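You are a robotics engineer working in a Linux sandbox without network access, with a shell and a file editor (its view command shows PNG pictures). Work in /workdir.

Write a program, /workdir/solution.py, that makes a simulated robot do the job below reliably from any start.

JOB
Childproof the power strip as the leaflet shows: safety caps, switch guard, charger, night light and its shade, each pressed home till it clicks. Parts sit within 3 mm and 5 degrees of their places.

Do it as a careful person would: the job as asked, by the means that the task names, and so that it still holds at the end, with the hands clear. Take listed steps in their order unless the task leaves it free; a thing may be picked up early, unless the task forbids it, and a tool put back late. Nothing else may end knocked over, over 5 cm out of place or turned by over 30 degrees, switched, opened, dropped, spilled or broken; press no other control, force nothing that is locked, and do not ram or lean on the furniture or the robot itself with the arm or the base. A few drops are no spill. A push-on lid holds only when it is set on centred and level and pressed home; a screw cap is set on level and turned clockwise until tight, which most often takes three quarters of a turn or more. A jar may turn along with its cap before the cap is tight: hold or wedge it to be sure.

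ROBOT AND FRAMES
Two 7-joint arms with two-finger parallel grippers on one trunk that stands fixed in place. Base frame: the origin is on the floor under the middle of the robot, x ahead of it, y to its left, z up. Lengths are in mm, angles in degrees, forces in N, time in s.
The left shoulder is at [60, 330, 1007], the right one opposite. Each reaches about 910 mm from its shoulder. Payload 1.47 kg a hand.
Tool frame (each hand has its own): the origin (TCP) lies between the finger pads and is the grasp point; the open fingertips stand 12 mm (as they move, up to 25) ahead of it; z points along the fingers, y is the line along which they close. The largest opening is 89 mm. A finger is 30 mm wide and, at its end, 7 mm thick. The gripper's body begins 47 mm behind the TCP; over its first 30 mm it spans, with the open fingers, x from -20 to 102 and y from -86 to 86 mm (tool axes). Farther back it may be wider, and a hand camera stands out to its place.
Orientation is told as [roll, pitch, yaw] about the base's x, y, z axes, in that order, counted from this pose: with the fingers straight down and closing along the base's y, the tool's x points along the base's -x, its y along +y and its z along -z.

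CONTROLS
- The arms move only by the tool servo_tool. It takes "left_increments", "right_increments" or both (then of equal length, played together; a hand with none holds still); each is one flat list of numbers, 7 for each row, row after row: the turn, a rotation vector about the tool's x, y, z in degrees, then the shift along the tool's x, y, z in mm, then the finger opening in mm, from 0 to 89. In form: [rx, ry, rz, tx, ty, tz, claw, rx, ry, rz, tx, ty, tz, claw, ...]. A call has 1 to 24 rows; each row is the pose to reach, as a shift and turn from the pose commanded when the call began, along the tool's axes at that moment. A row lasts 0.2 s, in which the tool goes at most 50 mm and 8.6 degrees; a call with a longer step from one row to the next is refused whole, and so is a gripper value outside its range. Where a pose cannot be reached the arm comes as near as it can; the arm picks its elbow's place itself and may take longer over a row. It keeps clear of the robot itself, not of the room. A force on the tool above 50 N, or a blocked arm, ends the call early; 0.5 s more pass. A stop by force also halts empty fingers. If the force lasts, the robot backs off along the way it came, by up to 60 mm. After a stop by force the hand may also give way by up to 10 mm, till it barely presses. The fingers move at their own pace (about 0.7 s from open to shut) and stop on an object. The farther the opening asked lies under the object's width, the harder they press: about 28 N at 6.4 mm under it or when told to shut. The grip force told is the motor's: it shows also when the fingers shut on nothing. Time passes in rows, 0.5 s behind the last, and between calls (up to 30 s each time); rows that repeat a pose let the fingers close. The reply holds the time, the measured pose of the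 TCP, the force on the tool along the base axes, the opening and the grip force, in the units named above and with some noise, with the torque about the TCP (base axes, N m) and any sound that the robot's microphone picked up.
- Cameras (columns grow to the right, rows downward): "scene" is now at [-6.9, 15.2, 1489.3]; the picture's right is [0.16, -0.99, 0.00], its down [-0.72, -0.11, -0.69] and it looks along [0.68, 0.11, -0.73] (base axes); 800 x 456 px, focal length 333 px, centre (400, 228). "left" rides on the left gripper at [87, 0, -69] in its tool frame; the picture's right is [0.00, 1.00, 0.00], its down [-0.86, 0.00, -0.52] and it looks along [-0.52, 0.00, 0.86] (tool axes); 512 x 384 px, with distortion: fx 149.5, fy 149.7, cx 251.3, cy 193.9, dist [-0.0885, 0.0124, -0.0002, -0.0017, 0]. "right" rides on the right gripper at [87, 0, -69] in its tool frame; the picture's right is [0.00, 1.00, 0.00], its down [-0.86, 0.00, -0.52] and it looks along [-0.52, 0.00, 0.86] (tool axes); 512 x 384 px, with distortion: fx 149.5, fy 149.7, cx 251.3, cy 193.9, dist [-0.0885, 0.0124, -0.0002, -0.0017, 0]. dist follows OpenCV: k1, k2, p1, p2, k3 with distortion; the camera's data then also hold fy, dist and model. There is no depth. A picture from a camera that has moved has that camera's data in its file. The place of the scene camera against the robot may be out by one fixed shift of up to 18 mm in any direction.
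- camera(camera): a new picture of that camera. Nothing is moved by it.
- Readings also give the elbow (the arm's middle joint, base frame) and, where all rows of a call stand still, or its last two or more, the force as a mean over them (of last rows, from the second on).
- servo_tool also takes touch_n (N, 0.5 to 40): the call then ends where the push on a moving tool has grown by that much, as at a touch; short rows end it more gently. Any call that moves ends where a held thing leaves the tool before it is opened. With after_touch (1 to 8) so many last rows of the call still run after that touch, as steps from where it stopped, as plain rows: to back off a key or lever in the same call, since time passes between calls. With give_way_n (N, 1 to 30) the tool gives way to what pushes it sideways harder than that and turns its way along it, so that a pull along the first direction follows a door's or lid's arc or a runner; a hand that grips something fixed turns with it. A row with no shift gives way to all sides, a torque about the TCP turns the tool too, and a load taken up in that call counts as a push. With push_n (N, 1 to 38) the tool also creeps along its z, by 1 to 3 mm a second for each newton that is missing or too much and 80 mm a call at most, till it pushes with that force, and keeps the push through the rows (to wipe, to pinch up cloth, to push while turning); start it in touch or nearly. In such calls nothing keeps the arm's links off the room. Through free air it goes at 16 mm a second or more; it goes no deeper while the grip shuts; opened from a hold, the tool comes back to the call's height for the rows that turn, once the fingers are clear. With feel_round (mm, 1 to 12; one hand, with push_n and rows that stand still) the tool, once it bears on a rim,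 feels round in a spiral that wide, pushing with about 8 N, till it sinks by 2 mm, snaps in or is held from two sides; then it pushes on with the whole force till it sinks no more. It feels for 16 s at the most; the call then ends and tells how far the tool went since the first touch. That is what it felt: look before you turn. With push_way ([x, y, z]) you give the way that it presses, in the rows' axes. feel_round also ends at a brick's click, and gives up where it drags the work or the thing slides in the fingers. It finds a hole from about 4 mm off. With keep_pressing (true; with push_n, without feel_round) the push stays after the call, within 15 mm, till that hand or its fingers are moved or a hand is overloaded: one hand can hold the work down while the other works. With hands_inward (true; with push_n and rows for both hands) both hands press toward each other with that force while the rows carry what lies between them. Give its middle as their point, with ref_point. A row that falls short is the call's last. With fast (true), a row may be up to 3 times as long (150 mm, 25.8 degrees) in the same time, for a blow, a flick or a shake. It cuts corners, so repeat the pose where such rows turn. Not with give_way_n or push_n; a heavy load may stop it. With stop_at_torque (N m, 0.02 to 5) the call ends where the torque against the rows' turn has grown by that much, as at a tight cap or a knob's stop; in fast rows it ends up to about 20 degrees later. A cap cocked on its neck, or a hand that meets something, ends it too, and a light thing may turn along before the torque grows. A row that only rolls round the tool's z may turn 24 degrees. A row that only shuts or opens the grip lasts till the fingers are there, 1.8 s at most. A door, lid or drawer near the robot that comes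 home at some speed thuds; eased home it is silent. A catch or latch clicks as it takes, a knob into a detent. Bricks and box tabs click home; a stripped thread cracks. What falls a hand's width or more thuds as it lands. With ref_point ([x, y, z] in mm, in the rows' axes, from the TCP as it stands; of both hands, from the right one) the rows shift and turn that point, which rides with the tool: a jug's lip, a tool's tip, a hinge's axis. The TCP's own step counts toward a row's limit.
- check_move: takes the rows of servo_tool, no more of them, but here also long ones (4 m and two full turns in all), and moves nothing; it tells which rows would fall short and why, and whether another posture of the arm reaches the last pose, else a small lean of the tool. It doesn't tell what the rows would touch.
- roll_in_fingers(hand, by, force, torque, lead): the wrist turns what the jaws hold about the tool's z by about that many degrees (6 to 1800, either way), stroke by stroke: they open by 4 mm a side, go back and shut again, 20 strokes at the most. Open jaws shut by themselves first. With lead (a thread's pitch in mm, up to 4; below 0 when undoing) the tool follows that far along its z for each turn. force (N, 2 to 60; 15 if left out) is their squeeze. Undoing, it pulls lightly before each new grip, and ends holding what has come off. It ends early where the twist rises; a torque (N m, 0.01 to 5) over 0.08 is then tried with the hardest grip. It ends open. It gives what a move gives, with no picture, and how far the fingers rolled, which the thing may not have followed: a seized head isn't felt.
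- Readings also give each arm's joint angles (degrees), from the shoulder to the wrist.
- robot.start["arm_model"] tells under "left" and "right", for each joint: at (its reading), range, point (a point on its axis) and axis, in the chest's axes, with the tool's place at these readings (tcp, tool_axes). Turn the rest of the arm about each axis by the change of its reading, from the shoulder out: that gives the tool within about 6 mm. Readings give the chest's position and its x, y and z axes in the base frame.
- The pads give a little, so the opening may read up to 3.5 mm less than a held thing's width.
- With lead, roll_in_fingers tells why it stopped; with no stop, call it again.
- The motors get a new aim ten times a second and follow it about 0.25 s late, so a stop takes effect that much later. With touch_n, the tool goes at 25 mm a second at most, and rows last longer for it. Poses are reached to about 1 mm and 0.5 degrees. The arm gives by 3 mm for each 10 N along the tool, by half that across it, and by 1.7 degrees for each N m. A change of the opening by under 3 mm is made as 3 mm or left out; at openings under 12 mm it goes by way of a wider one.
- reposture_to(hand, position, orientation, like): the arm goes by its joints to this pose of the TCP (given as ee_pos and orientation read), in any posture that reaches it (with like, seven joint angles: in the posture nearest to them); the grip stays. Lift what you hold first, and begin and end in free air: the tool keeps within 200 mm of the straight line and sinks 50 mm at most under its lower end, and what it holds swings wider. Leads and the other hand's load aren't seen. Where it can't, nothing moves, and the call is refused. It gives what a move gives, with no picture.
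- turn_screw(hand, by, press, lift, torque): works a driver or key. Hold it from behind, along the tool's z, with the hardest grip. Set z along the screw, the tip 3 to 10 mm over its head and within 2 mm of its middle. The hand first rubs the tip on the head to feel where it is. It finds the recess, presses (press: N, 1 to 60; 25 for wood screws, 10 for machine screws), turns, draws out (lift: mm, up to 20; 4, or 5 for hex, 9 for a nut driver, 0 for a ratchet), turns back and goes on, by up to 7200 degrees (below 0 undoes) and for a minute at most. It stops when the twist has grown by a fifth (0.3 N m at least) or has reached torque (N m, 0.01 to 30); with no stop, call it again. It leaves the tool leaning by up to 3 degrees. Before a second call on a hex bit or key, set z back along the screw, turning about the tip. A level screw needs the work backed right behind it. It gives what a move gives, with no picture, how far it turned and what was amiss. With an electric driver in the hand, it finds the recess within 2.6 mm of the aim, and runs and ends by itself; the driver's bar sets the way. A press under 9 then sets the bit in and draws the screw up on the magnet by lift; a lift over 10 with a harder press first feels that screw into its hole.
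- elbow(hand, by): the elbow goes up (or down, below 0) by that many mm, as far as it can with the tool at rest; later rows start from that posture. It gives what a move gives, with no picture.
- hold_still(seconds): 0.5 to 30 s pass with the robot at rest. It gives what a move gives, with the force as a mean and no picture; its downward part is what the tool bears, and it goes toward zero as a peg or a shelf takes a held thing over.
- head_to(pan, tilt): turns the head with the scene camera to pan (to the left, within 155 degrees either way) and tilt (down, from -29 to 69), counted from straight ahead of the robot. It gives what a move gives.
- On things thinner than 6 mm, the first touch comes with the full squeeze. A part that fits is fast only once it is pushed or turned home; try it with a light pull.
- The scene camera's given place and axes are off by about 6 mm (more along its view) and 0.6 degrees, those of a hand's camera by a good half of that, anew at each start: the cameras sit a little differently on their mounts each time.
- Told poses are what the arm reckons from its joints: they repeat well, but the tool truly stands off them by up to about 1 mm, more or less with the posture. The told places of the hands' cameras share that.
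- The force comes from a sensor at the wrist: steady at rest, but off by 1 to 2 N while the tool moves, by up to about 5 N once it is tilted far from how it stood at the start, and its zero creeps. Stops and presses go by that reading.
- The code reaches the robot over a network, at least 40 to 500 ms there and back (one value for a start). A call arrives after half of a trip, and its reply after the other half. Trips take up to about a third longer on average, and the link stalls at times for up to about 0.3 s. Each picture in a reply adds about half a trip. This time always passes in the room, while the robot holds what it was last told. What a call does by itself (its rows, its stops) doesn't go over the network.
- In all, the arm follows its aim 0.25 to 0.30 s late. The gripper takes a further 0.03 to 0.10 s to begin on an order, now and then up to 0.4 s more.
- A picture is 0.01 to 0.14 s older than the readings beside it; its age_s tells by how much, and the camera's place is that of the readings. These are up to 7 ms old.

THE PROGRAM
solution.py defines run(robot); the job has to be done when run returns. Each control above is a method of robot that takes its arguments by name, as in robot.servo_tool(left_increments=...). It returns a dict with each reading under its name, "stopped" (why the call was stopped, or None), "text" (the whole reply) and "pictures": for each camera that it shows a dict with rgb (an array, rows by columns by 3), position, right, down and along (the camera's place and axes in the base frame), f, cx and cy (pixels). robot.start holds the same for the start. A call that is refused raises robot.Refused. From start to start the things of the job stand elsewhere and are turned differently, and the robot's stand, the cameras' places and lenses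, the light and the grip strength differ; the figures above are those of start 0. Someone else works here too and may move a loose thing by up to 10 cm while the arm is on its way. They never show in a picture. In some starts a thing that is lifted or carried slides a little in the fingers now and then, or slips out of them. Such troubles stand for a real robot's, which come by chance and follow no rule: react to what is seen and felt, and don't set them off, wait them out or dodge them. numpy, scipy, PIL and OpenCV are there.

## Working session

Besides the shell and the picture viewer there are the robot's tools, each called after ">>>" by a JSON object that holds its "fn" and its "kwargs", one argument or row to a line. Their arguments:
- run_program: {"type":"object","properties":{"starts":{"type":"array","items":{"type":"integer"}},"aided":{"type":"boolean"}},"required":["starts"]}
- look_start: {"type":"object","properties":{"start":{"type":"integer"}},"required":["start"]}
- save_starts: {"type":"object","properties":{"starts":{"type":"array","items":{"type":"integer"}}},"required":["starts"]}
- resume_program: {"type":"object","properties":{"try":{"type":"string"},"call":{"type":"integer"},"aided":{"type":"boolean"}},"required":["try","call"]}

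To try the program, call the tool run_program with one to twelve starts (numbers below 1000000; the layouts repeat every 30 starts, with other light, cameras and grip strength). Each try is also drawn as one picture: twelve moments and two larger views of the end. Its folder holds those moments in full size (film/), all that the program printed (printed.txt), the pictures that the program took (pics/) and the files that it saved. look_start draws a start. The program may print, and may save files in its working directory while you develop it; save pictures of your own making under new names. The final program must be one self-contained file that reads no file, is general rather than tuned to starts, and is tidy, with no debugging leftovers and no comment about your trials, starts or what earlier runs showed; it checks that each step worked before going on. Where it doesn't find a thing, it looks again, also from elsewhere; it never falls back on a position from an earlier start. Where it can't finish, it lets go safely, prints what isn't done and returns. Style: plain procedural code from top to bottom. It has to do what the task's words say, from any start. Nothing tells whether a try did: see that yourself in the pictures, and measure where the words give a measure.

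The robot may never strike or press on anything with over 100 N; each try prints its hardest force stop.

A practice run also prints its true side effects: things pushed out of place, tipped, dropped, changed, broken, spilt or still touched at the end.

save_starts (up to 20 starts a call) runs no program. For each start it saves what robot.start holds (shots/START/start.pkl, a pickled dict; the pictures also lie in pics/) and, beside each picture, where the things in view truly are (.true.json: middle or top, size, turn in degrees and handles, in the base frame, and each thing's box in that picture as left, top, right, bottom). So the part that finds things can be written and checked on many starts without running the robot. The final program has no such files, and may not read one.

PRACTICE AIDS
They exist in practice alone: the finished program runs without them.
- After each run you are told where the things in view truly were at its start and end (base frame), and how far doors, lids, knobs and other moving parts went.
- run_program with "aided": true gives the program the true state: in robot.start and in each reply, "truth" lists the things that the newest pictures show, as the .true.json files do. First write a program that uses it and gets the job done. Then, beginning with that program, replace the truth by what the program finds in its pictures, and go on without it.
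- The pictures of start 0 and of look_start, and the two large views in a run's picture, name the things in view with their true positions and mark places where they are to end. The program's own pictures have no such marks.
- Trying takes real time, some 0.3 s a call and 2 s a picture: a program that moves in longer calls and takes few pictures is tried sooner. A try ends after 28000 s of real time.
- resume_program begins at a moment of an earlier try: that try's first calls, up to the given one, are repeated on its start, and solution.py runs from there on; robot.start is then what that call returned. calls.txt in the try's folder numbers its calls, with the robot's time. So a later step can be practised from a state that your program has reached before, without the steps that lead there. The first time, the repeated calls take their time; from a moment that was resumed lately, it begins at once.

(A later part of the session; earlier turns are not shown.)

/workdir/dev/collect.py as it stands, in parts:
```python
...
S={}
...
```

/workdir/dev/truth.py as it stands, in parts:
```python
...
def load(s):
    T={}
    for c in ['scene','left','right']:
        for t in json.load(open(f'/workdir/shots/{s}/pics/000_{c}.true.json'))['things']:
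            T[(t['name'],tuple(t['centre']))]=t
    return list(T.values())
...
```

```bash
cd /workdir; cat dev/x0.py dev/kin0.py; cat dev/e3.py; cat dev/collect.py; cat dev/tv.py; cat dev/last.sh
```

```text
import numpy as np, pickle, os, sys, time
from scipy.spatial.transform import Rotation as Rot
R0=np.diag([-1.,1,-1])
def ori(rpy): return Rot.from_euler('xyz',rpy,degrees=True).as_matrix()@R0
def rpy(R): return Rot.from_matrix(R@R0).as_euler('xyz',degrees=True)
def rv(axis,deg): return Rot.from_rotvec(np.array(axis,float)/np.linalg.norm(axis)*np.radians(deg)).as_matrix()
S={}
def pose(h): return np.array(S['r'][h+'_ee_pos']),ori(S['r'][h+'_orientation'])
def brief(h):
    r=S['r'];print('  ',round(r['t'],1),h,r[h+'_ee_pos'],r[h+'_orientation'],'F',r[h+'_force'],'T',r[h+'_wrist_torque'],'w',r[h+'_grip_width'],r[h+'_grasp_force'],'stop',r['stopped'],{k:v for k,v in r.items() if 'sound' in k or 'heard' in k})
def move(robot,h,p,R,g,step=45,n=None,**kw):
    for it in range(6):
        p0,Rc=pose(h)
        d=Rc.T@(np.array(p,float)-p0); w=Rot.from_matrix(Rc.T@R).as_rotvec(degrees=True)
        m=max(1,int(np.ceil(max(np.linalg.norm(d)/step,np.linalg.norm(w)/8))),n or 1)
        rows=[]
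        for i in range(1,min(m,24)+1): rows+=list(w*i/m)+list(d*i/m)+[g]
        S['r']=robot.servo_tool(**{h+'_increments':[float(x) for x in rows]},**kw)
        if m<=24 or S['r']['stopped']: break
    brief(h)
    return S['r']
def tool(yaw,pitch=0): # pitch>0: fingers point away from the camera side
    return rv([0,0,1],yaw)@rv([0,1,0],-pitch)@R0
def view(robot,h,target,R,dist,off=0):
    c=np.array([87,0,-69.]);a=rv([0,1,0],off)@np.array([-.52,0,.855])
    p=np.array(target)-R@(c+a*dist)
    move(robot,h,p,R,89)
    return robot.camera(camera=h)
SH={'left':np.array([60.,330,1007]),'right':np.array([60.,-330,1007])}
LO=np.array([-175,-116,-175,-3,-175,-95,-175.]);HI=np.array([175,118,175,181,175,178,175.])
def Ry(a):
    c,s=np.cos(a),np.sin(a);o=np.zeros_like(c)
    return np.stack([c,o,s,o,o+1,o,-s,o,c],-1).reshape(np.shape(a)+(3,3))
def Rz(a):
    c,s=np.cos(a),np.sin(a);o=np.zeros_like(c)
    return np.stack([c,-s,o,s,c,o,o,o,o+1],-1).reshape(np.shape(a)+(3,3))
def ik(h,p,R):
    q7=np.radians(np.arange(-171,172,3.))
    R6=R@np.diag([-1.,-1,1])@Rz(-q7)
    W=p-R6@np.array([-76,0,246.8]);v=W-SH[h];d=np.linalg.norm(v,axis=1);u=v/d[:,None]
    c=(d*d-297.67**2-351.16**2)/(2*297.67*351.16)
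    q4=np.arccos(np.clip(c,-1,1))+np.radians(22.91)
    e=np.array([52.5,0,293])+Ry(q4)@np.array([-77.5,0,342.5]);be=np.arctan2(e[:,0],e[:,2])
    y6=R6[:,:,1];uy=(u*y6).sum(1);e1=y6-uy[:,None]*u;n1=np.linalg.norm(e1,axis=1)+1e-9;e1/=n1[:,None];e2=np.cross(u,e1)
    cf=-uy/np.tan(q4-be)/n1;ok=(abs(c)<1)&(abs(cf)<=1);cf=np.clip(cf,-1,1)
    Q=[];El=[];Ws=[]
    for s in(1,-1):
        m=cf[:,None]*e1+s*np.sqrt(1-cf*cf)[:,None]*e2
        R3=np.stack([m,np.cross(u,m),u],-1)@Ry(-be)
        A=np.swapaxes(R3@Ry(q4),1,2)@R6
        q5=np.arctan2(-A[:,0,1],A[:,1,1]);q6=np.arctan2(-A[:,2,0],A[:,2,2])
        for t in(1,-1):
            q2=t*np.arccos(np.clip(R3[:,2,2],-1,1));q1=np.arctan2(t*R3[:,1,2],t*R3[:,0,2]);q3=np.arctan2(t*R3[:,2,1],-t*R3[:,2,0])
            q=np.degrees(np.stack([q1,q2,q3,q4,q5,q6,q7],1))
            if h=='left': q[:,::2]*=-1
            k=ok&(q>LO+3).all(1)&(q<HI-3).all(1)
            Q.append(q[k]);El.append((SH[h]+R3@np.array([52.5,0,293]))[k]);Ws.append(W[k])
    return np.vstack(Q),np.vstack(El),np.vstack(Ws)
def best(h,p,R):
    Q,E,W=ik(h,np.array(p,float),R)
    if not len(Q): return None
    sg=1 if h=='left' else -1
    want=SH[h]+np.array([0,sg*150,260])
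    c=np.linalg.norm(E-want,axis=1)/100+((Q/np.array([90,200,90,1e9,110,200,140]))**2).sum(1)
    return Q[c.argmin()]
def go(robot,h,p,R):
    q=best(h,p,R)
    try:
        S['r']=robot.reposture_to(hand=h,position=[float(x) for x in p],orientation=[float(x) for x in rpy(R)],**({} if q is None else dict(like=[float(x) for x in q])))
        brief(h);print('     want',None if q is None else q.round(),'got',S['r'][h+'_joint angles']);return True
    except robot.Refused as e:
        print('refused',h,p,rpy(R).round(),q,e);return False
def brief(h,full=False):
    r=S['r'];print('  ',round(r['t'],1),h[0],r[h+'_ee_pos'],r[h+'_orientation'],'F',r[h+'_force'],'T',r[h+'_wrist_torque'],'w',r[h+'_grip_width'],r[h+'_grasp_force'],'stop',r['stopped'],{k:v for k,v in r.items() if not k.startswith(('left','right','chest','head','stopped')) and k not in('t','text','pictures','truth','stopped')})
    if 0: print('      TEXT',[l for l in r['text'].split('\n') if not l.startswith(('left','right','chest','head','t:'))])
AIM={}
def go(robot,h,p,R):
    q=best(h,p,R)
    S['r']=robot.reposture_to(hand=h,position=[float(x) for x in p],orientation=[float(x) for x in rpy(R)],like=[float(x) for x in q]);AIM[h]=(np.array(p,float),R)
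def move(robot,h,p,R,g,step=45,n=None,**kw):
    p0,Rc=AIM[h]
    d=Rc.T@(np.array(p,float)-p0); w=Rot.from_matrix(Rc.T@R).as_rotvec(degrees=True)
    m=max(1,int(np.ceil(max(np.linalg.norm(d)/step,np.linalg.norm(w)/8))),n or 1)
    rows=[]
    for i in range(1,min(m,24)+1): rows+=list(w*i/m)+list(d*i/m)+[g]
    S['r']=robot.servo_tool(**{h+'_increments':[float(x) for x in rows]},**kw)
    AIM[h]=pose(h) if S['r']['stopped'] or 'push_n' in kw else (np.array(p,float),R)
    brief(h,bool(kw))
def tip(o): return np.interp(o,[0,20,30,40,50,60,70,80,89],[24.6,25.3,24.9,24,22.9,21,18.7,15.5,12.4])
def grip(robot,h,g):
    S['r']=robot.servo_tool(**{h+'_increments':[0,0,0,0,0,0,g]});brief(h)
def tr(robot,name,near):
    r=robot.camera(camera='scene')
    for t in r['truth']:
        if 'strip'==t['name'][-5:] or name in t['name'] and np.linalg.norm(np.array(t['centre'][:2])-near[:2])<40: print('   TRUE',t['name'],t['centre'],t['yaw'],t['tilt'],t['foot_top_z'])
def job(robot,h,name,c,pyaw,tyaw,w,base,up,goal,gz,off=(0,0,0),push=30,feel=None,pin=20,pit=0):
    print(name,off,feel)
    R=tool(tyaw,pit);k=np.array([0,0,up+15*abs(np.sin(np.radians(pit)))])-R@[0,0,tip(w)]
    p=np.array([c[0],c[1],base])+k
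    go(robot,h,p+[0,0,80],R);grip(robot,h,w+16)
    if name=='shade':
        p=np.array([[t for t in robot.camera(camera=h)['truth'] if name in t['name']][0]['centre'][:2]+[base]][0])+k;move(robot,h,p+[0,0,80],R,w+16)
    move(robot,h,p,R,w+16);grip(robot,h,0)
    move(robot,h,p+[0,0,80],R,0)
    sy=178;g=np.array([620,14,gz])+rv([0,0,1],sy)@[goal[0]+off[0],goal[1]+off[1],0]
    Z=rv([0,0,1],sy-pyaw+off[2]);R=Z@R;p=g+Z@k
    go(robot,h,p+[0,0,60],R)
    print('   home',p)
    move(robot,h,p+[0,0,pin+4],R,0);robot.camera(camera=h)
    move(robot,h,p+[0,0,-4],R,0,step=2,touch_n=4)
    move(robot,h,*AIM[h],0,n=15,push_n=push,push_way=[float(x) for x in R.T@[0,0,-1]],**(dict(feel_round=feel) if feel else {}))
    move(robot,h,*AIM[h],0,n=2)
    robot.camera(camera=h)
    p,R=AIM[h];grip(robot,h,w+10);move(robot,h,p+[0,0,15],R,w+10);robot.camera(camera=h);move(robot,h,p+[0,0,70],R,w+10)
    go(robot,h,[400,450 if h=='left' else -450,950],tool(180));tr(robot,name,g)

def press(robot,h,name,c,top,R):
    print(name)
    p=np.array([c[0],c[1],top])-R@[0,0,24.6]+[0,0,15*abs(R[2,0])];print('   home',p)
    go(robot,h,p+[0,0,70],R);grip(robot,h,0)
    move(robot,h,p+[0,0,6],R,0)
    move(robot,h,p+[0,0,-4],R,0,step=2,touch_n=4)
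    for k in range(14):
        move(robot,h,AIM[h][0]-[0,0,2],R,0)
        if S['r'][h+'_force'][2]>44 or S['r']['stopped']: break
    move(robot,h,p+[0,0,70],R,0)
    go(robot,h,[400,450 if h=='left' else -450,950],tool(180));tr(robot,name,p)
def run(robot):
    S['r']=robot.start
    press(robot,'left','shade',(647,-24),844,tool(180))
    press(robot,'left','guard',(703,7),805,tool(180,-10))
    press(robot,'left','cap',(594,47),801,tool(180))
import numpy as np, pickle, os, sys, time
from scipy.spatial.transform import Rotation as Rot
R0=np.diag([-1.,1,-1])
def ori(rpy): return Rot.from_euler('xyz',rpy,degrees=True).as_matrix()@R0
def rpy(R): return Rot.from_matrix(R@R0).as_euler('xyz',degrees=True)
def rv(axis,deg): return Rot.from_rotvec(np.array(axis,float)/np.linalg.norm(axis)*np.radians(deg)).as_matrix()
S={}
def pose(h): return np.array(S['r'][h+'_ee_pos']),ori(S['r'][h+'_orientation'])
def brief(h):
    r=S['r'];print('  ',round(r['t'],1),h,r[h+'_ee_pos'],r[h+'_orientation'],'F',r[h+'_force'],'T',r[h+'_wrist_torque'],'w',r[h+'_grip_width'],r[h+'_grasp_force'],'stop',r['stopped'],{k:v for k,v in r.items() if 'sound' in k or 'heard' in k})
def move(robot,h,p,R,g,step=45,n=None,**kw):
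    for it in range(6):
        p0,Rc=pose(h)
        d=Rc.T@(np.array(p,float)-p0); w=Rot.from_matrix(Rc.T@R).as_rotvec(degrees=True)
        m=max(1,int(np.ceil(max(np.linalg.norm(d)/step,np.linalg.norm(w)/8))),n or 1)
        rows=[]
        for i in range(1,min(m,24)+1): rows+=list(w*i/m)+list(d*i/m)+[g]
        S['r']=robot.servo_tool(**{h+'_increments':[float(x) for x in rows]},**kw)
        if m<=24 or S['r']['stopped']: break
    brief(h)
    return S['r']
def tool(yaw,pitch=0): # pitch>0: fingers point away from the camera side
    return rv([0,0,1],yaw)@rv([0,1,0],-pitch)@R0
def view(robot,h,target,R,dist,off=0):
    c=np.array([87,0,-69.]);a=rv([0,1,0],off)@np.array([-.52,0,.855])
    p=np.array(target)-R@(c+a*dist)
    move(robot,h,p,R,89)
    return robot.camera(camera=h)
SH={'left':np.array([60.,330,1007]),'right':np.array([60.,-330,1007])}
LO=np.array([-175,-116,-175,-3,-175,-95,-175.]);HI=np.array([175,118,175,181,175,178,175.])
def Ry(a):
    c,s=np.cos(a),np.sin(a);o=np.zeros_like(c)
    return np.stack([c,o,s,o,o+1,o,-s,o,c],-1).reshape(np.shape(a)+(3,3))
def Rz(a):
    c,s=np.cos(a),np.sin(a);o=np.zeros_like(c)
    return np.stack([c,-s,o,s,c,o,o,o,o+1],-1).reshape(np.shape(a)+(3,3))
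def ik(h,p,R):
    q7=np.radians(np.arange(-171,172,3.))
    R6=R@np.diag([-1.,-1,1])@Rz(-q7)
    W=p-R6@np.array([-76,0,246.8]);v=W-SH[h];d=np.linalg.norm(v,axis=1);u=v/d[:,None]
    c=(d*d-297.67**2-351.16**2)/(2*297.67*351.16)
    q4=np.arccos(np.clip(c,-1,1))+np.radians(22.91)
    e=np.array([52.5,0,293])+Ry(q4)@np.array([-77.5,0,342.5]);be=np.arctan2(e[:,0],e[:,2])
    y6=R6[:,:,1];uy=(u*y6).sum(1);e1=y6-uy[:,None]*u;n1=np.linalg.norm(e1,axis=1)+1e-9;e1/=n1[:,None];e2=np.cross(u,e1)
    cf=-uy/np.tan(q4-be)/n1;ok=(abs(c)<1)&(abs(cf)<=1);cf=np.clip(cf,-1,1)
    Q=[];El=[];Ws=[]
    for s in(1,-1):
        m=cf[:,None]*e1+s*np.sqrt(1-cf*cf)[:,None]*e2
        R3=np.stack([m,np.cross(u,m),u],-1)@Ry(-be)
        A=np.swapaxes(R3@Ry(q4),1,2)@R6
        q5=np.arctan2(-A[:,0,1],A[:,1,1]);q6=np.arctan2(-A[:,2,0],A[:,2,2])
        for t in(1,-1):
            q2=t*np.arccos(np.clip(R3[:,2,2],-1,1));q1=np.arctan2(t*R3[:,1,2],t*R3[:,0,2]);q3=np.arctan2(t*R3[:,2,1],-t*R3[:,2,0])
            q=np.degrees(np.stack([q1,q2,q3,q4,q5,q6,q7],1))
            if h=='left': q[:,::2]*=-1
            k=ok&(q>LO+3).all(1)&(q<HI-3).all(1)
            Q.append(q[k]);El.append((SH[h]+R3@np.array([52.5,0,293]))[k]);Ws.append(W[k])
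    return np.vstack(Q),np.vstack(El),np.vstack(Ws)
def best(h,p,R):
    Q,E,W=ik(h,np.array(p,float),R)
    if not len(Q): return None
    sg=1 if h=='left' else -1
    want=SH[h]+np.array([0,sg*150,260])
    c=np.linalg.norm(E-want,axis=1)/100+((Q/np.array([90,200,90,1e9,110,200,140]))**2).sum(1)
    return Q[c.argmin()]
def go(robot,h,p,R):
    q=best(h,p,R)
    try:
        S['r']=robot.reposture_to(hand=h,position=[float(x) for x in p],orientation=[float(x) for x in rpy(R)],**({} if q is None else dict(like=[float(x) for x in q])))
        brief(h);print('     want',None if q is None else q.round(),'got',S['r'][h+'_joint angles']);return True
    except robot.Refused as e:
        print('refused',h,p,rpy(R).round(),q,e);return False
def brief(h): pass
L=[];T={}
def snap(robot,c,tag):
    r=robot.camera(camera=c);p=r['pictures'][c]
    for t in r['truth']: T[(t['name'],tuple(t['centre']))]=t
    L.append(dict(tag=tag,cam=c,pic=p,state={k:v for k,v in S['r'].items() if k.startswith(c)},truth=r['truth']))
def go(robot,h,p,R):
    q=best(h,p,R)
    if q is None: return False
    try:
        S['r']=robot.reposture_to(hand=h,position=[float(x) for x in p],orientation=[float(x) for x in rpy(R)],like=[float(x) for x in q]);return True
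    except robot.Refused as e:
        print('refused',h,np.round(p),rpy(R).round(),q.round(),e);return False
C=np.array([87,0,-69.])
def run(robot):
    S['r']=robot.start
    for h,sg in(('left',1),('right',-1)): go(robot,h,[330,sg*520,1000],tool(180))
    robot.head_to(pan=0,tilt=48);snap(robot,'scene','scene')
    for h,sg in(('left',1),('right',-1)):
        for x,y in((590,420),(720,400),(720,130),(590,120)):
            R=tool(180,-20)
            if go(robot,h,np.array([x,sg*y,1000])-R@C,R): snap(robot,h,'survey')
        s=[t for t in T.values() if t['name']=='power strip'][0]
        for yaw,pit in((180,-15),(90,0),(270,0),(10,0)):
            R=tool(yaw,pit);a=rv([0,1,0],12)@np.array([-.52,0,.855])
            c=np.array([s['centre'][0]-15,s['centre'][1],786]);p=c-R@(C+a*175)
            if go(robot,h,p,R): snap(robot,h,'cal')
        for t in list(T.values()):
            c=np.array(t['centre'])
            if max(t.get('size',[99]))>70 or (c[1]>s['centre'][1])!=(h=='left'): continue
            d=c-SH[h];az=np.degrees(np.arctan2(d[1],d[0]))
            for dy,off in((-40,-5),(40,20)):
                for pit in(0,15,30):
                    R=rv([0,0,1],az)@rv([0,1,0],-pit)@tool(180+dy);a=R@rv([0,1,0],off)@np.array([-.52,0,.855])
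                    p=c-R@C-a*100;p=p-a*(845-p[2])/-a[2]
                    if best(h,p+[8,0,0],R) is not None:
                        if go(robot,h,p,R): snap(robot,h,('part',t))
                        break
        go(robot,h,[330,sg*520,1000],tool(180))
    pickle.dump(dict(L=L,T=list(T.values())),open('data.pkl','wb'))
import sys,glob,pickle,time;sys.path.insert(0,'/workdir/dev')
from sol import *
import sol
np.set_printoptions(precision=2,suppress=True,linewidth=200)
def toolpose(st,h): 
    T=np.eye(4);T[:3,:3]=Rotation.from_euler('xyz',st[h+'_orientation'],degrees=True).as_matrix();T=T@DOWN;T[:3,3]=st[h+'_ee_pos'];return T
def load(s):
    D=pickle.load(open(f'/workdir/runs/008_start{s}/data.pkl','rb'))
    W.clear();W.update(table=740.,mount={k:np.eye(4) for k in('scene','left','right')},white={})
    V=[]
    for l in D['L']:
        h=l['cam'];v=make_view(h,l['pic']) if h=='scene' else make_view(h,l['pic'],toolpose(l['state'],h),l['state'][h+'_grip_width'])
        v['tag']=l['tag'];V.append(v)
    for h in W['mount']:
        c=np.median([wood_colour(v) for v in V if v['name']==h and v['tag'] in('scene','survey')],0)/[1.21,1,.66];W['white'][h]=c/c[1]
    return V,D['T']
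def labels(v):
    m=colours(v);im=np.zeros(v['rgb'].shape)
    for k,c in dict(white=(255,255,255),black=(90,0,140),teal=(0,200,200),orange=(255,120,0),yellow=(255,255,0),wood=(60,45,25)).items(): im+=m[k][...,None]*c
    return (im.clip(0,255)*(.5+.5*v['clear'][...,None])).astype(np.uint8)
STARTS=[0,1,3,7,13,16,19,21,24,28]
if __name__=='__main__':
    R=[]
    for s in(1,13,24,28):
        V,T=load(s);print(W['white']);S=[v for v in V if v['tag']=='survey']
        R.append(np.hstack([S[3]['rgb'][:260].astype(np.uint8),labels(S[3])[:260],labels(S[6])[:260]]))
    cv2.imwrite('pics/a.png',np.vstack(R)[:,:,::-1])
def prep(s):
    V,T=load(s)
    S=[v for v in V if v['tag'] in('scene','survey')]
    sc,W['strip']=find_strip(S)
    near=[v for v in V if v['tag']=='cal' or v['tag']=='survey' and norm(v['told'][:3,3]-W['strip'][:3,3])<300]
    calibrate(near)
    for h in W['mount']: balance(h,[v for v in V if v['name']==h and v['tag'] in('scene','survey','cal')])
    for v in V: v.pop('maps',None)
    return V,T
def full(s):
    import os
    V,T=prep(s);f=f'/tmp/lay{s}.pkl'
    if not os.path.exists(f):
        S=[v for v in V if v['tag']=='survey'];pickle.dump((find_boards(S),find_bin(S)+find_leaflet(S)),open(f,'wb'))
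    W['boards'],W['others']=pickle.load(open(f,'rb'));W['ground']=relief();W['top']=find_top([v for v in V if v['tag']=='survey']);W['parts']=[]
    return V,T
CZ=dict(cap=-4.5,light=9.5,charger=11,guard=9,shade=16.5)
def overlay(v,kind,T,half=40,k=2):
    x,y=project(v,middle(kind,T)).astype(int);x=np.clip(x,half,511-half);y=np.clip(y,half,383-half)
    im=v['rgb']*(.6+.4*v['clear'][...,None])/W['white'][v['name']];im=im[y-half:y+half,x-half:x+half];im=(im*200/np.percentile(im,97)).clip(0,255).astype(np.uint8)
    im=cv2.resize(im,None,fx=k,fy=k,interpolation=cv2.INTER_CUBIC)
    for d in paint(v,[(PARTS[kind]['shape'],T)],(0,0),(512,384))[1][1:]:
        cv2.polylines(im,[(((d[3]-[x-half,y-half]+.5)*k-.5)*16).astype(np.int32)],True,(255,0,255) if d[4] else (255,0,0),1,cv2.LINE_AA,4)
    return im
def sheet(R,n,f='/workdir/pics/a.png'):
    R=list(R)
    while len(R)%n:R.append(R[0]*0)
    cv2.imwrite(f,np.vstack([np.hstack(R[i:i+n]) for i in range(0,len(R),n)])[:,:,::-1])
d=$(ls -d /workdir/runs/* | tail -1); echo $d; grep -v "F \[-\?0\.[0-9], -\?0\.[0-9], -\?0\.[0-9]\].*stop None {}" $d/printed.txt | sed 's/T \[[^]]*\]//; s/; the commanded pose.*{/ {/' | cut -c1-300
```

View /workdir/start0/pics/000_scene.png

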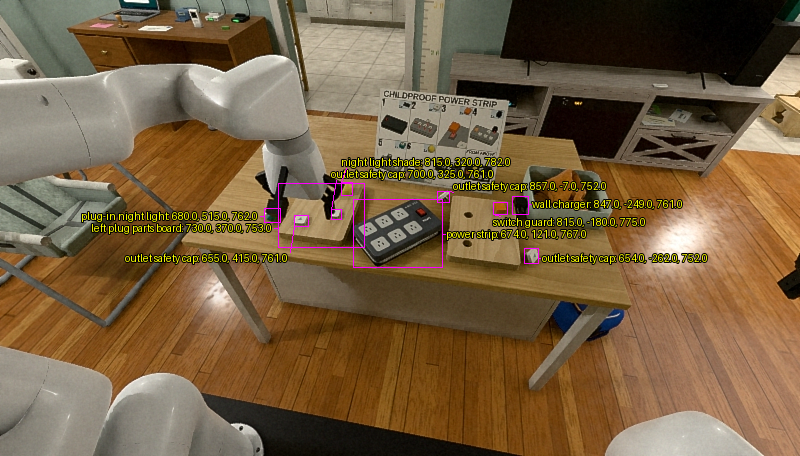

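```bash
cd /workdir; cat dev/truth.py; python - <<'E'
import sys;sys.path.insert(0,'dev')
from truth import load
T=load(0)
print(T if not isinstance(T,(list,dict)) else (T[:3] if isinstance(T,list) else list(T.items())[:3]))
E
```

```text
import json,glob,sys
def load(s):
    T={}
    for c in ['scene','left','right']:
        for t in json.load(open(f'/workdir/shots/{s}/pics/000_{c}.true.json'))['things']:
            T[(t['name'],tuple(t['centre']))]=t
    return list(T.values())
if __name__=='__main__':
  for s in range(30):
    print('---',s)
    for t in sorted(load(s),key=lambda t:t['name']):
        print('  ',t['name'][:22].ljust(22),[int(x) for x in t['centre']],[int(x) for x in t['size']],t['yaw'],t['tilt'],[int(x) for x in t['foot_top_z']],{k:v for k,v in t.items() if k not in('name','centre','size','yaw','tilt','foot_top_z','box')} or '')
[{'name': 'power strip', 'centre': [674.0, 121.0, 767.0], 'size': [236.0, 140.0, 55.0], 'yaw': 134.0, 'tilt': 0, 'foot_top_z': [740.0, 795.0], 'box': [391, 198, 467, 256]}, {'name': 'outlet safety cap', 'centre': [655.0, 415.0, 761.0], 'size': [34.0, 36.0, 31.0], 'yaw': -86.0, 'tilt': 0, 'foot_top_z': [746.0, 777.0], 'box': [488, 221, 510, 229]}, {'name': 'outlet safety cap', 'centre': [700.0, 325.0, 761.0], 'size': [34.0, 36.0, 31.0], 'yaw': 3.0, 'tilt': 0, 'foot_top_z': [746.0, 777.0], 'box': [459, 229, 475, 237]}]
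```

```bash
cd /workdir; python - <<'E'
import sys;sys.path.insert(0,'dev')
from truth import load
import numpy as np
nm={'outlet safety cap':'cap','wall charger':'CH','plug-in night light':'LI','night light shade':'sh','switch guard':'gd'}
for s in range(30):
    T=load(s);st=[t for t in T if t['name']=='power strip'][0]
    o=f"{s:2d} S({int(st['centre'][0])},{int(st['centre'][1])},{int(st['yaw'])})"
    n=0
    for t in T:
        if t['name'] in nm:
            n+=1
            c=t['centre'];r=min(np.hypot(c[0]-60,c[1]-330),np.hypot(c[0]-60,c[1]+330))
            if t['tilt']>3 or t['foot_top_z'][0]<743 or r>730: o+=f" {nm[t['name']]}({int(c[0])},{int(c[1])} r{int(r)} t{t['tilt']})"
    print(o,n)
E
```

```text
 0 S(674,121,134) cap(857,-7 r859 t55) cap(654,-262 r597 t57) gd(815,-180 r769 t0) CH(847,-249 r791 t90) LI(680,515 r647 t46) sh(815,320 r755 t0) 8
 1 S(686,132,-175) cap(694,492 r654 t57) cap(534,306 r474 t16) cap(555,-10 r589 t55) LI(788,497 r746 t90) 8
 2 S(620,14,178) cap(514,214 r468 t57) cap(469,-112 r463 t57) 8
 3 S(602,40,21) cap(505,-113 r495 t55) cap(617,-354 r557 t57) CH(787,-165 r745 t77) LI(579,423 r527 t46) 8
 4 S(681,117,-158) cap(696,474 r652 t14) gd(805,-193 r757 t0) CH(780,-93 r758 t0) sh(825,314 r765 t0) 8
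 5 S(660,120,-90) cap(546,502 r515 t55) cap(547,239 r495 t57) cap(482,-166 r452 t57) cap(653,-261 r597 t57) 8
 6 S(602,55,-160) cap(466,215 r421 t55) LI(558,446 r511 t90) 8
 7 S(616,85,-92) cap(509,-288 r450 t57) CH(788,-115 r759 t90) LI(688,490 r648 t90) 8
 8 S(660,70,-90) cap(485,-253 r431 t55) LI(620,474 r578 t48) 8
 9 S(580,98,162) cap(722,451 r672 t57) cap(561,-317 r501 t57) cap(489,-255 r435 t57) 8
10 S(586,35,180) cap(489,-234 r439 t57) CH(610,-140 r581 t90) 8
11 S(621,-16,27) cap(546,345 r486 t57) cap(768,-177 r724 t57) 8
12 S(659,17,-5) cap(483,-167 r453 t16) cap(478,-292 r419 t57) 8
13 S(572,137,12) cap(622,544 r601 t57) cap(749,276 r691 t57) cap(636,-207 r588 t57) LI(471,572 r476 t90) 8
14 S(633,-50,167) cap(479,148 r456 t57) cap(522,-398 r466 t55) LI(601,378 r543 t90) 8
15 S(602,60,-148) cap(637,463 r592 t57) cap(493,286 r435 t4) 8
16 S(664,105,-29) cap(654,490 r615 t16) cap(533,501 r502 t55) cap(792,-243 r737 t67) 8
17 S(624,72,-5) cap(548,-300 r488 t57) cap(476,-170 r445 t57) 8
18 S(636,-31,179) cap(640,378 r581 t55) cap(513,-199 r471 t57) LI(866,329 r806 t90) 8
19 S(625,-1,17) cap(470,276 r413 t57) cap(609,350 r549 t57) cap(531,-160 r500 t57) CH(601,-432 r550 t90) LI(732,355 r672 t48) 8
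20 S(660,70,-90) cap(487,-154 r461 t57) CH(623,-297 r563 t90) 8
21 S(718,-138,94) cap(478,101 r476 t57) cap(707,246 r652 t57) cap(605,-518 r576 t57) cap(538,-243 r485 t57) LI(448,170 r419 t90) 8
22 S(634,119,-44) cap(497,488 r464 t16) cap(468,-160 r442 t57) cap(571,-243 r518 t57) LI(645,497 r608 t90) 8
23 S(659,17,-146) cap(531,362 r472 t57) CH(698,-398 r641 t90) 8
24 S(696,14,-102) cap(759,342 r699 t57) cap(468,-273 r411 t57) LI(570,446 r523 t135) 8
25 S(710,170,-90) cap(530,448 r484 t57) cap(528,310 r468 t57) gd(758,-115 r730 t0) LI(879,435 r825 t90) 8
26 S(710,120,-90) cap(646,492 r607 t16) cap(546,-24 r574 t55) LI(545,216 r498 t90) 8
27 S(611,-8,-6) cap(465,371 r407 t55) cap(491,-110 r483 t55) cap(639,-341 r579 t57) 8
28 S(667,68,-174) cap(541,385 r484 t57) cap(538,-101 r530 t67) cap(608,-358 r548 t57) CH(687,-78 r675 t90) LI(626,434 r575 t90) 8
29 S(660,170,-90) cap(484,312 r424 t57) cap(577,545 r559 t16) cap(619,-202 r573 t57) 8
```

```bash
cd /workdir; ls runs | tail -8; for d in runs/010* runs/011*; do echo $d; grep -v "F \[-\?0\.[0-9], -\?0\.[0-9], -\?0\.[0-9]\].*stop None {}" $d/printed.txt | sed 's/T \[[^]]*\]//; s/; the commanded pose.*{/ {/' | cut -c1-260 | head -70; done
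```

```text
008_start24
008_start28
008_start3
008_start7
009_start2
010_start2
011_start2
012_start2
runs/010_start2
cap (0, 3, 0) 5
   home [539.13183658  47.84287437 812.84      ]
   20.0 l [539.7, 47.8, 832.3] [0.1, -0.1, -92.1] F [-0.1, -0.1, 0.2]  w 34.0 28.2 stop stopped in row 5 (left hand): the force on the tool changed by as much as was asked {}
      TEX
   27.1 l [539.7, 52.1, 812.2] [-0.3, 0.0, -92.2] F [-0.4, -1.0, 0.3]  w 34.0 27.9 stop stopped in row 15 (left hand): it sank and bears again, or is held from two sides {'the left tool went since the first touch': [0.1, 4.6, -20.2], 'heard': 'snap'}
      TEX', 'heard: snap', 'stopped in row 15 (left hand): it sank and bears again, or is held from two sides; the commanded pose is now the measured one']
   TRUE power strip [620.0, 14.0, 767.0] 178.0 0 [740.0, 795.0]
   TRUE outlet safety cap [539.0, 51.0, 782.0] 178.0 0 [766.0, 797.0]
cap (0, 0, 6) None
   home [595.20242139  48.88667503 812.66      ]
   47.9 r [596.0, 48.7, 830.0] [0.0, 0.1, -174.2] F [0.1, 0.6, 1.1]  w 35.9 28.4 stop stopped in row 6 (right hand): the force on the tool changed by as much as was asked {}
      TEX
   51.6 r [597.4, 49.8, 829.1] [0.0, 0.8, -174.2] F [-10.8, -6.6, 30.2]  w 35.9 27.9 stop None {}
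      TEX
   52.8 r [597.5, 49.8, 829.0] [0.0, 0.8, -174.1] F [-10.5, -6.7, 30.0]  w 35.9 27.7 stop None {}
   TRUE power strip [620.0, 14.0, 767.0] 178.0 0 [740.0, 795.0]
   TRUE outlet safety cap [597.0, 48.0, 798.0] -174.0 2 [782.0, 814.0]
guard (0, 0, 0) None
   67.6 r [707.1, -241.3, 797.7] [-0.1, 15.1, 98.0] F [0.3, 0.3, 1.1]  w 54.0 0.0 stop None {}
   home [705.68952393  11.00765589 816.53837216]
   75.0 r [705.4, 11.0, 828.3] [-0.2, 15.0, 177.9] F [0.3, 0.4, 0.5]  w 38.1 28.0 stop stopped in row 5 (right hand): the force on the tool changed by as much as was asked {}
      TEX
   78.8 r [711.6, 11.2, 825.2] [-0.7, 16.3, 177.5] F [-4.6, -6.1, 27.9]  w 38.1 27.8 stop None {}
      TEX
   79.9 r [712.6, 10.9, 823.7] [-0.7, 16.4, 177.5] F [-1.7, -4.5, 25.9]  w 38.1 27.6 stop None {}
   TRUE power strip [620.0, 14.0, 767.0] 178.0 0 [740.0, 795.0]
   TRUE switch guard [720.0, 10.0, 800.0] -2.0 20 [786.0, 813.0]
charger (0, 1.5, 0) None
   home [536.81102005 -18.61661563 830.48      ]
   102.5 r [536.5, -17.6, 842.5] [0.0, -0.2, 87.8] F [0.6, 3.6, -1.4]  w 38.1 27.5 stop stopped in row 9 (right hand): the force on the tool changed by as much as was asked {}
      TEX
   106.2 r [537.0, -16.7, 830.3] [0.0, -0.1, 87.8] F [-12.4, -6.2, 29.4]  w 38.1 27.6 stop None {'heard': 'snap'}
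      TEX
   107.4 r [536.9, -16.7, 830.2] [0.0, -0.1, 87.8] F [-12.5, -6.1, 29.2]  w 38.1 27.3 stop None {}
   TRUE power strip [620.0, 14.0, 767.0] 178.0 0 [740.0, 795.0]
   TRUE wall charger [537.0, -17.0, 797.0] 178.0 0 [766.0, 828.0]
night light (0, 0, 0) 4
   home [648.79514192 -21.02627302 816.08      ]
   130.6 l [649.0, -21.5, 826.9] [0.0, 0.1, 88.0] F [0.5, -0.7, -0.3]  w 42.1 28.3 stop stopped in row 10 (left hand): the force on the tool changed by as much as was asked {}
      TEX
   134.0 l [648.6, -21.5, 815.5] [0.4, -0.1, 87.7] F [-2.2, 1.5, 1.7]  w 42.1 27.5 stop stopped in row 14 (left hand): it sank and bears again, or is held from two sides {'the left tool went since the first touch': [-0.1, -0.1, -11.3], 'heard': 'snap'}
      TEX', 'heard: snap', 'stopped in row 14 (left hand): it sank and bears again, or is held from two sides; the commanded pose is now the measured one']
   135.2 l [648.7, -21.6, 815.5] [0.4, -0.1, 87.7] F [-1.6, 1.2, 1.2]  w 42.1 27.8 stop None {}
   TRUE power strip [620.0, 14.0, 767.0] 178.0 0 [740.0, 795.0]
   TRUE plug-in night light [649.0, -22.0, 796.0] 178.0 0 [766.0, 825.0]
shade (0, 0, 0) None
   home [648.79514192 -21.02627302 837.08      ]
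   156.2 l [649.0, -21.1, 849.4] [0.1, 0.1, -179.9] F [0.2, -0.1, 0.4]  w 0.0 22.3 stop stopped in row 7 (left hand): the force on the tool changed by as much as was asked {}
      TEX
   159.9 l [650.0, -21.8, 848.8] [0.3, 0.6, -179.8] F [-13.6, 10.1, 30.2]  w 0.0 22.5 stop None {}
      TEX
   161.0 l [650.0, -21.8, 848.8] [0.3, 0.6, -179.8] F [-13.5, 10.0, 29.9]  w 0.0 22.4 stop None {}
   TRUE power strip [620.0, 14.0, 767.0] 178.0 0 [740.0, 795.0]
runs/011_start2
cap (0, 0, 4) 4
   home [595.20242139  48.88667503 812.66      ]
   19.0 r [595.6, 49.1, 828.0] [0.1, -0.1, -176.0] F [0.1, 0.3, 0.5]  w 36.5 27.9 stop stopped in row 7 (right hand): the force on the tool changed by as much as was asked {}
   30.1 r [594.2, 49.4, 815.8] [0.8, 0.9, 179.6] F [-0.3, 0.3, 0.4]  w 36.5 28.1 stop stopped in row 15 (right hand): it sank and bears again, or is held from two sides {'the right tool went since the first touch': [-1.5, 0.3, -12.1]}
   TRUE power strip [620.0, 14.0, 767.0] 178.0 0 [740.0, 795.0]
   TRUE outlet safety cap [595.0, 49.0, 785.0] 178.0 1 [769.0, 801.0]
cap (0, 0, -7) 4
   home [539.23653507  50.84104685 812.84      ]
   52.8 l [539.3, 50.9, 831.2] [0.0, -0.1, -98.9] F [0.3, -0.1, -0.3]  w 34.0 27.4 stop stopped in row 6 (left hand): the force on the tool changed by as much as was asked {}
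   62.8 l [541.1, 51.5, 828.9] [-3.5, -0.7, -99.2] F [-0.3, 0.4, 0.5]  w 34.0 28.2 stop stopped in row 15 (left hand): it sank and bears again, or is held from two sides {'the left tool went since the first touch': [1.5, 0.8, -2.7]}
   TRUE power strip [620.0, 14.0, 767.0] 178.0 0 [740.0, 795.0]
   TRUE outlet safety cap [539.0, 51.0, 798.0] 171.0 4 [781.0, 815.0]
guard (0, 0, 0) 3
   home [698.69378814  11.25195236 816.53837216]
   86.0 r [699.3, 10.7, 821.8] [0.1, 15.1, 178.2] F [0.4, 0.5, 1.0]  w 38.1 27.2 stop stopped in row 6 (right hand): the force on the tool changed by as much as was asked {}
   103.3 r [696.0, 7.6, 821.1] [-0.4, 17.8, 178.2] F [7.0, 9.3, 5.2]  w 38.1 28.0 stop None {'the right tool went since the first touch': [-3.1, -3.8, -0.4]}
   104.4 r [696.0, 7.6, 821.1] [-0.4, 17.8, 178.2] F [7.2, 9.2, 5.5]  w 38.1 28.1 stop None {}
   107.1 r [693.1, 1.6, 828.6] [0.5, 17.0, 178.5] F [0.4, 3.0, 0.3]  w 48.1 1.3 stop None {}
   TRUE power strip [618.0, 12.0, 767.0] 177.0 0 [740.0, 795.0]
   TRUE switch guard [703.0, 7.0, 796.0] -3.0 0 [787.0, 805.0]
night light (0, 0, 0) 4
   home [648.79514192 -21.02627302 816.08      ]
   125.1 l [649.9, -21.4, 836.0] [-0.2, -0.1, 88.0] F [0.3, -0.2, 0.4]  w 42.1 28.0 stop stopped in row 6 (left hand): the force on the tool changed by as much as was asked {}
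   131.0 l [646.7, -24.2, 815.6] [0.3, 0.4, 86.9] F [-0.1, 0.0, 0.7]  w 42.1 27.7 stop stopped in row 15 (left hand): it sank and bears again, or is held from two sides {'the left tool went since the first touch': [-3.3, -2.9, -20.2], 'heard': 'snap'}
   132.9 l [646.7, -24.2, 815.6] [0.2, 0.3, 86.9] F [-0.2, 0.2, 2.0]  w 42.1 27.7 stop None {}
   TRUE power strip [618.0, 12.0, 767.0] 177.0 0 [740.0, 795.0]
   TRUE plug-in night light [646.0, -24.0, 796.0] 177.0 0 [766.0, 825.0]
shade (0, 0, 0) 3
   home [648.79514192 -21.02627302 837.08      ]
   155.0 l [649.9, -21.4, 844.0] [-0.1, -0.1, -179.9] F [0.0, 0.1, 0.2]  w 42.1 27.6 stop stopped in row 10 (left hand): the force on the tool changed by as much as was asked {}
   164.1 l [649.9, -22.8, 834.1] [1.3, -1.4, 179.6] F [0.1, 0.0, 0.8]  w 41.6 27.2 stop stopped in row 15 (left hand): it sank and bears again, or is held from two sides {'the left tool went since the first touch': [0.1, -1.4, -10.1]}
   166.0 l [649.9, -22.8, 834.1] [1.2, -1.3, 179.6] F [-0.8, 0.5, 3.1]  w 41.6 26.4 stop None {}
   TRUE power strip [618.0, 12.0, 767.0] 177.0 0 [740.0, 795.0]
   TRUE night light shade [647.0, -24.0, 828.0] -101.0 0 [811.0, 844.0]
```

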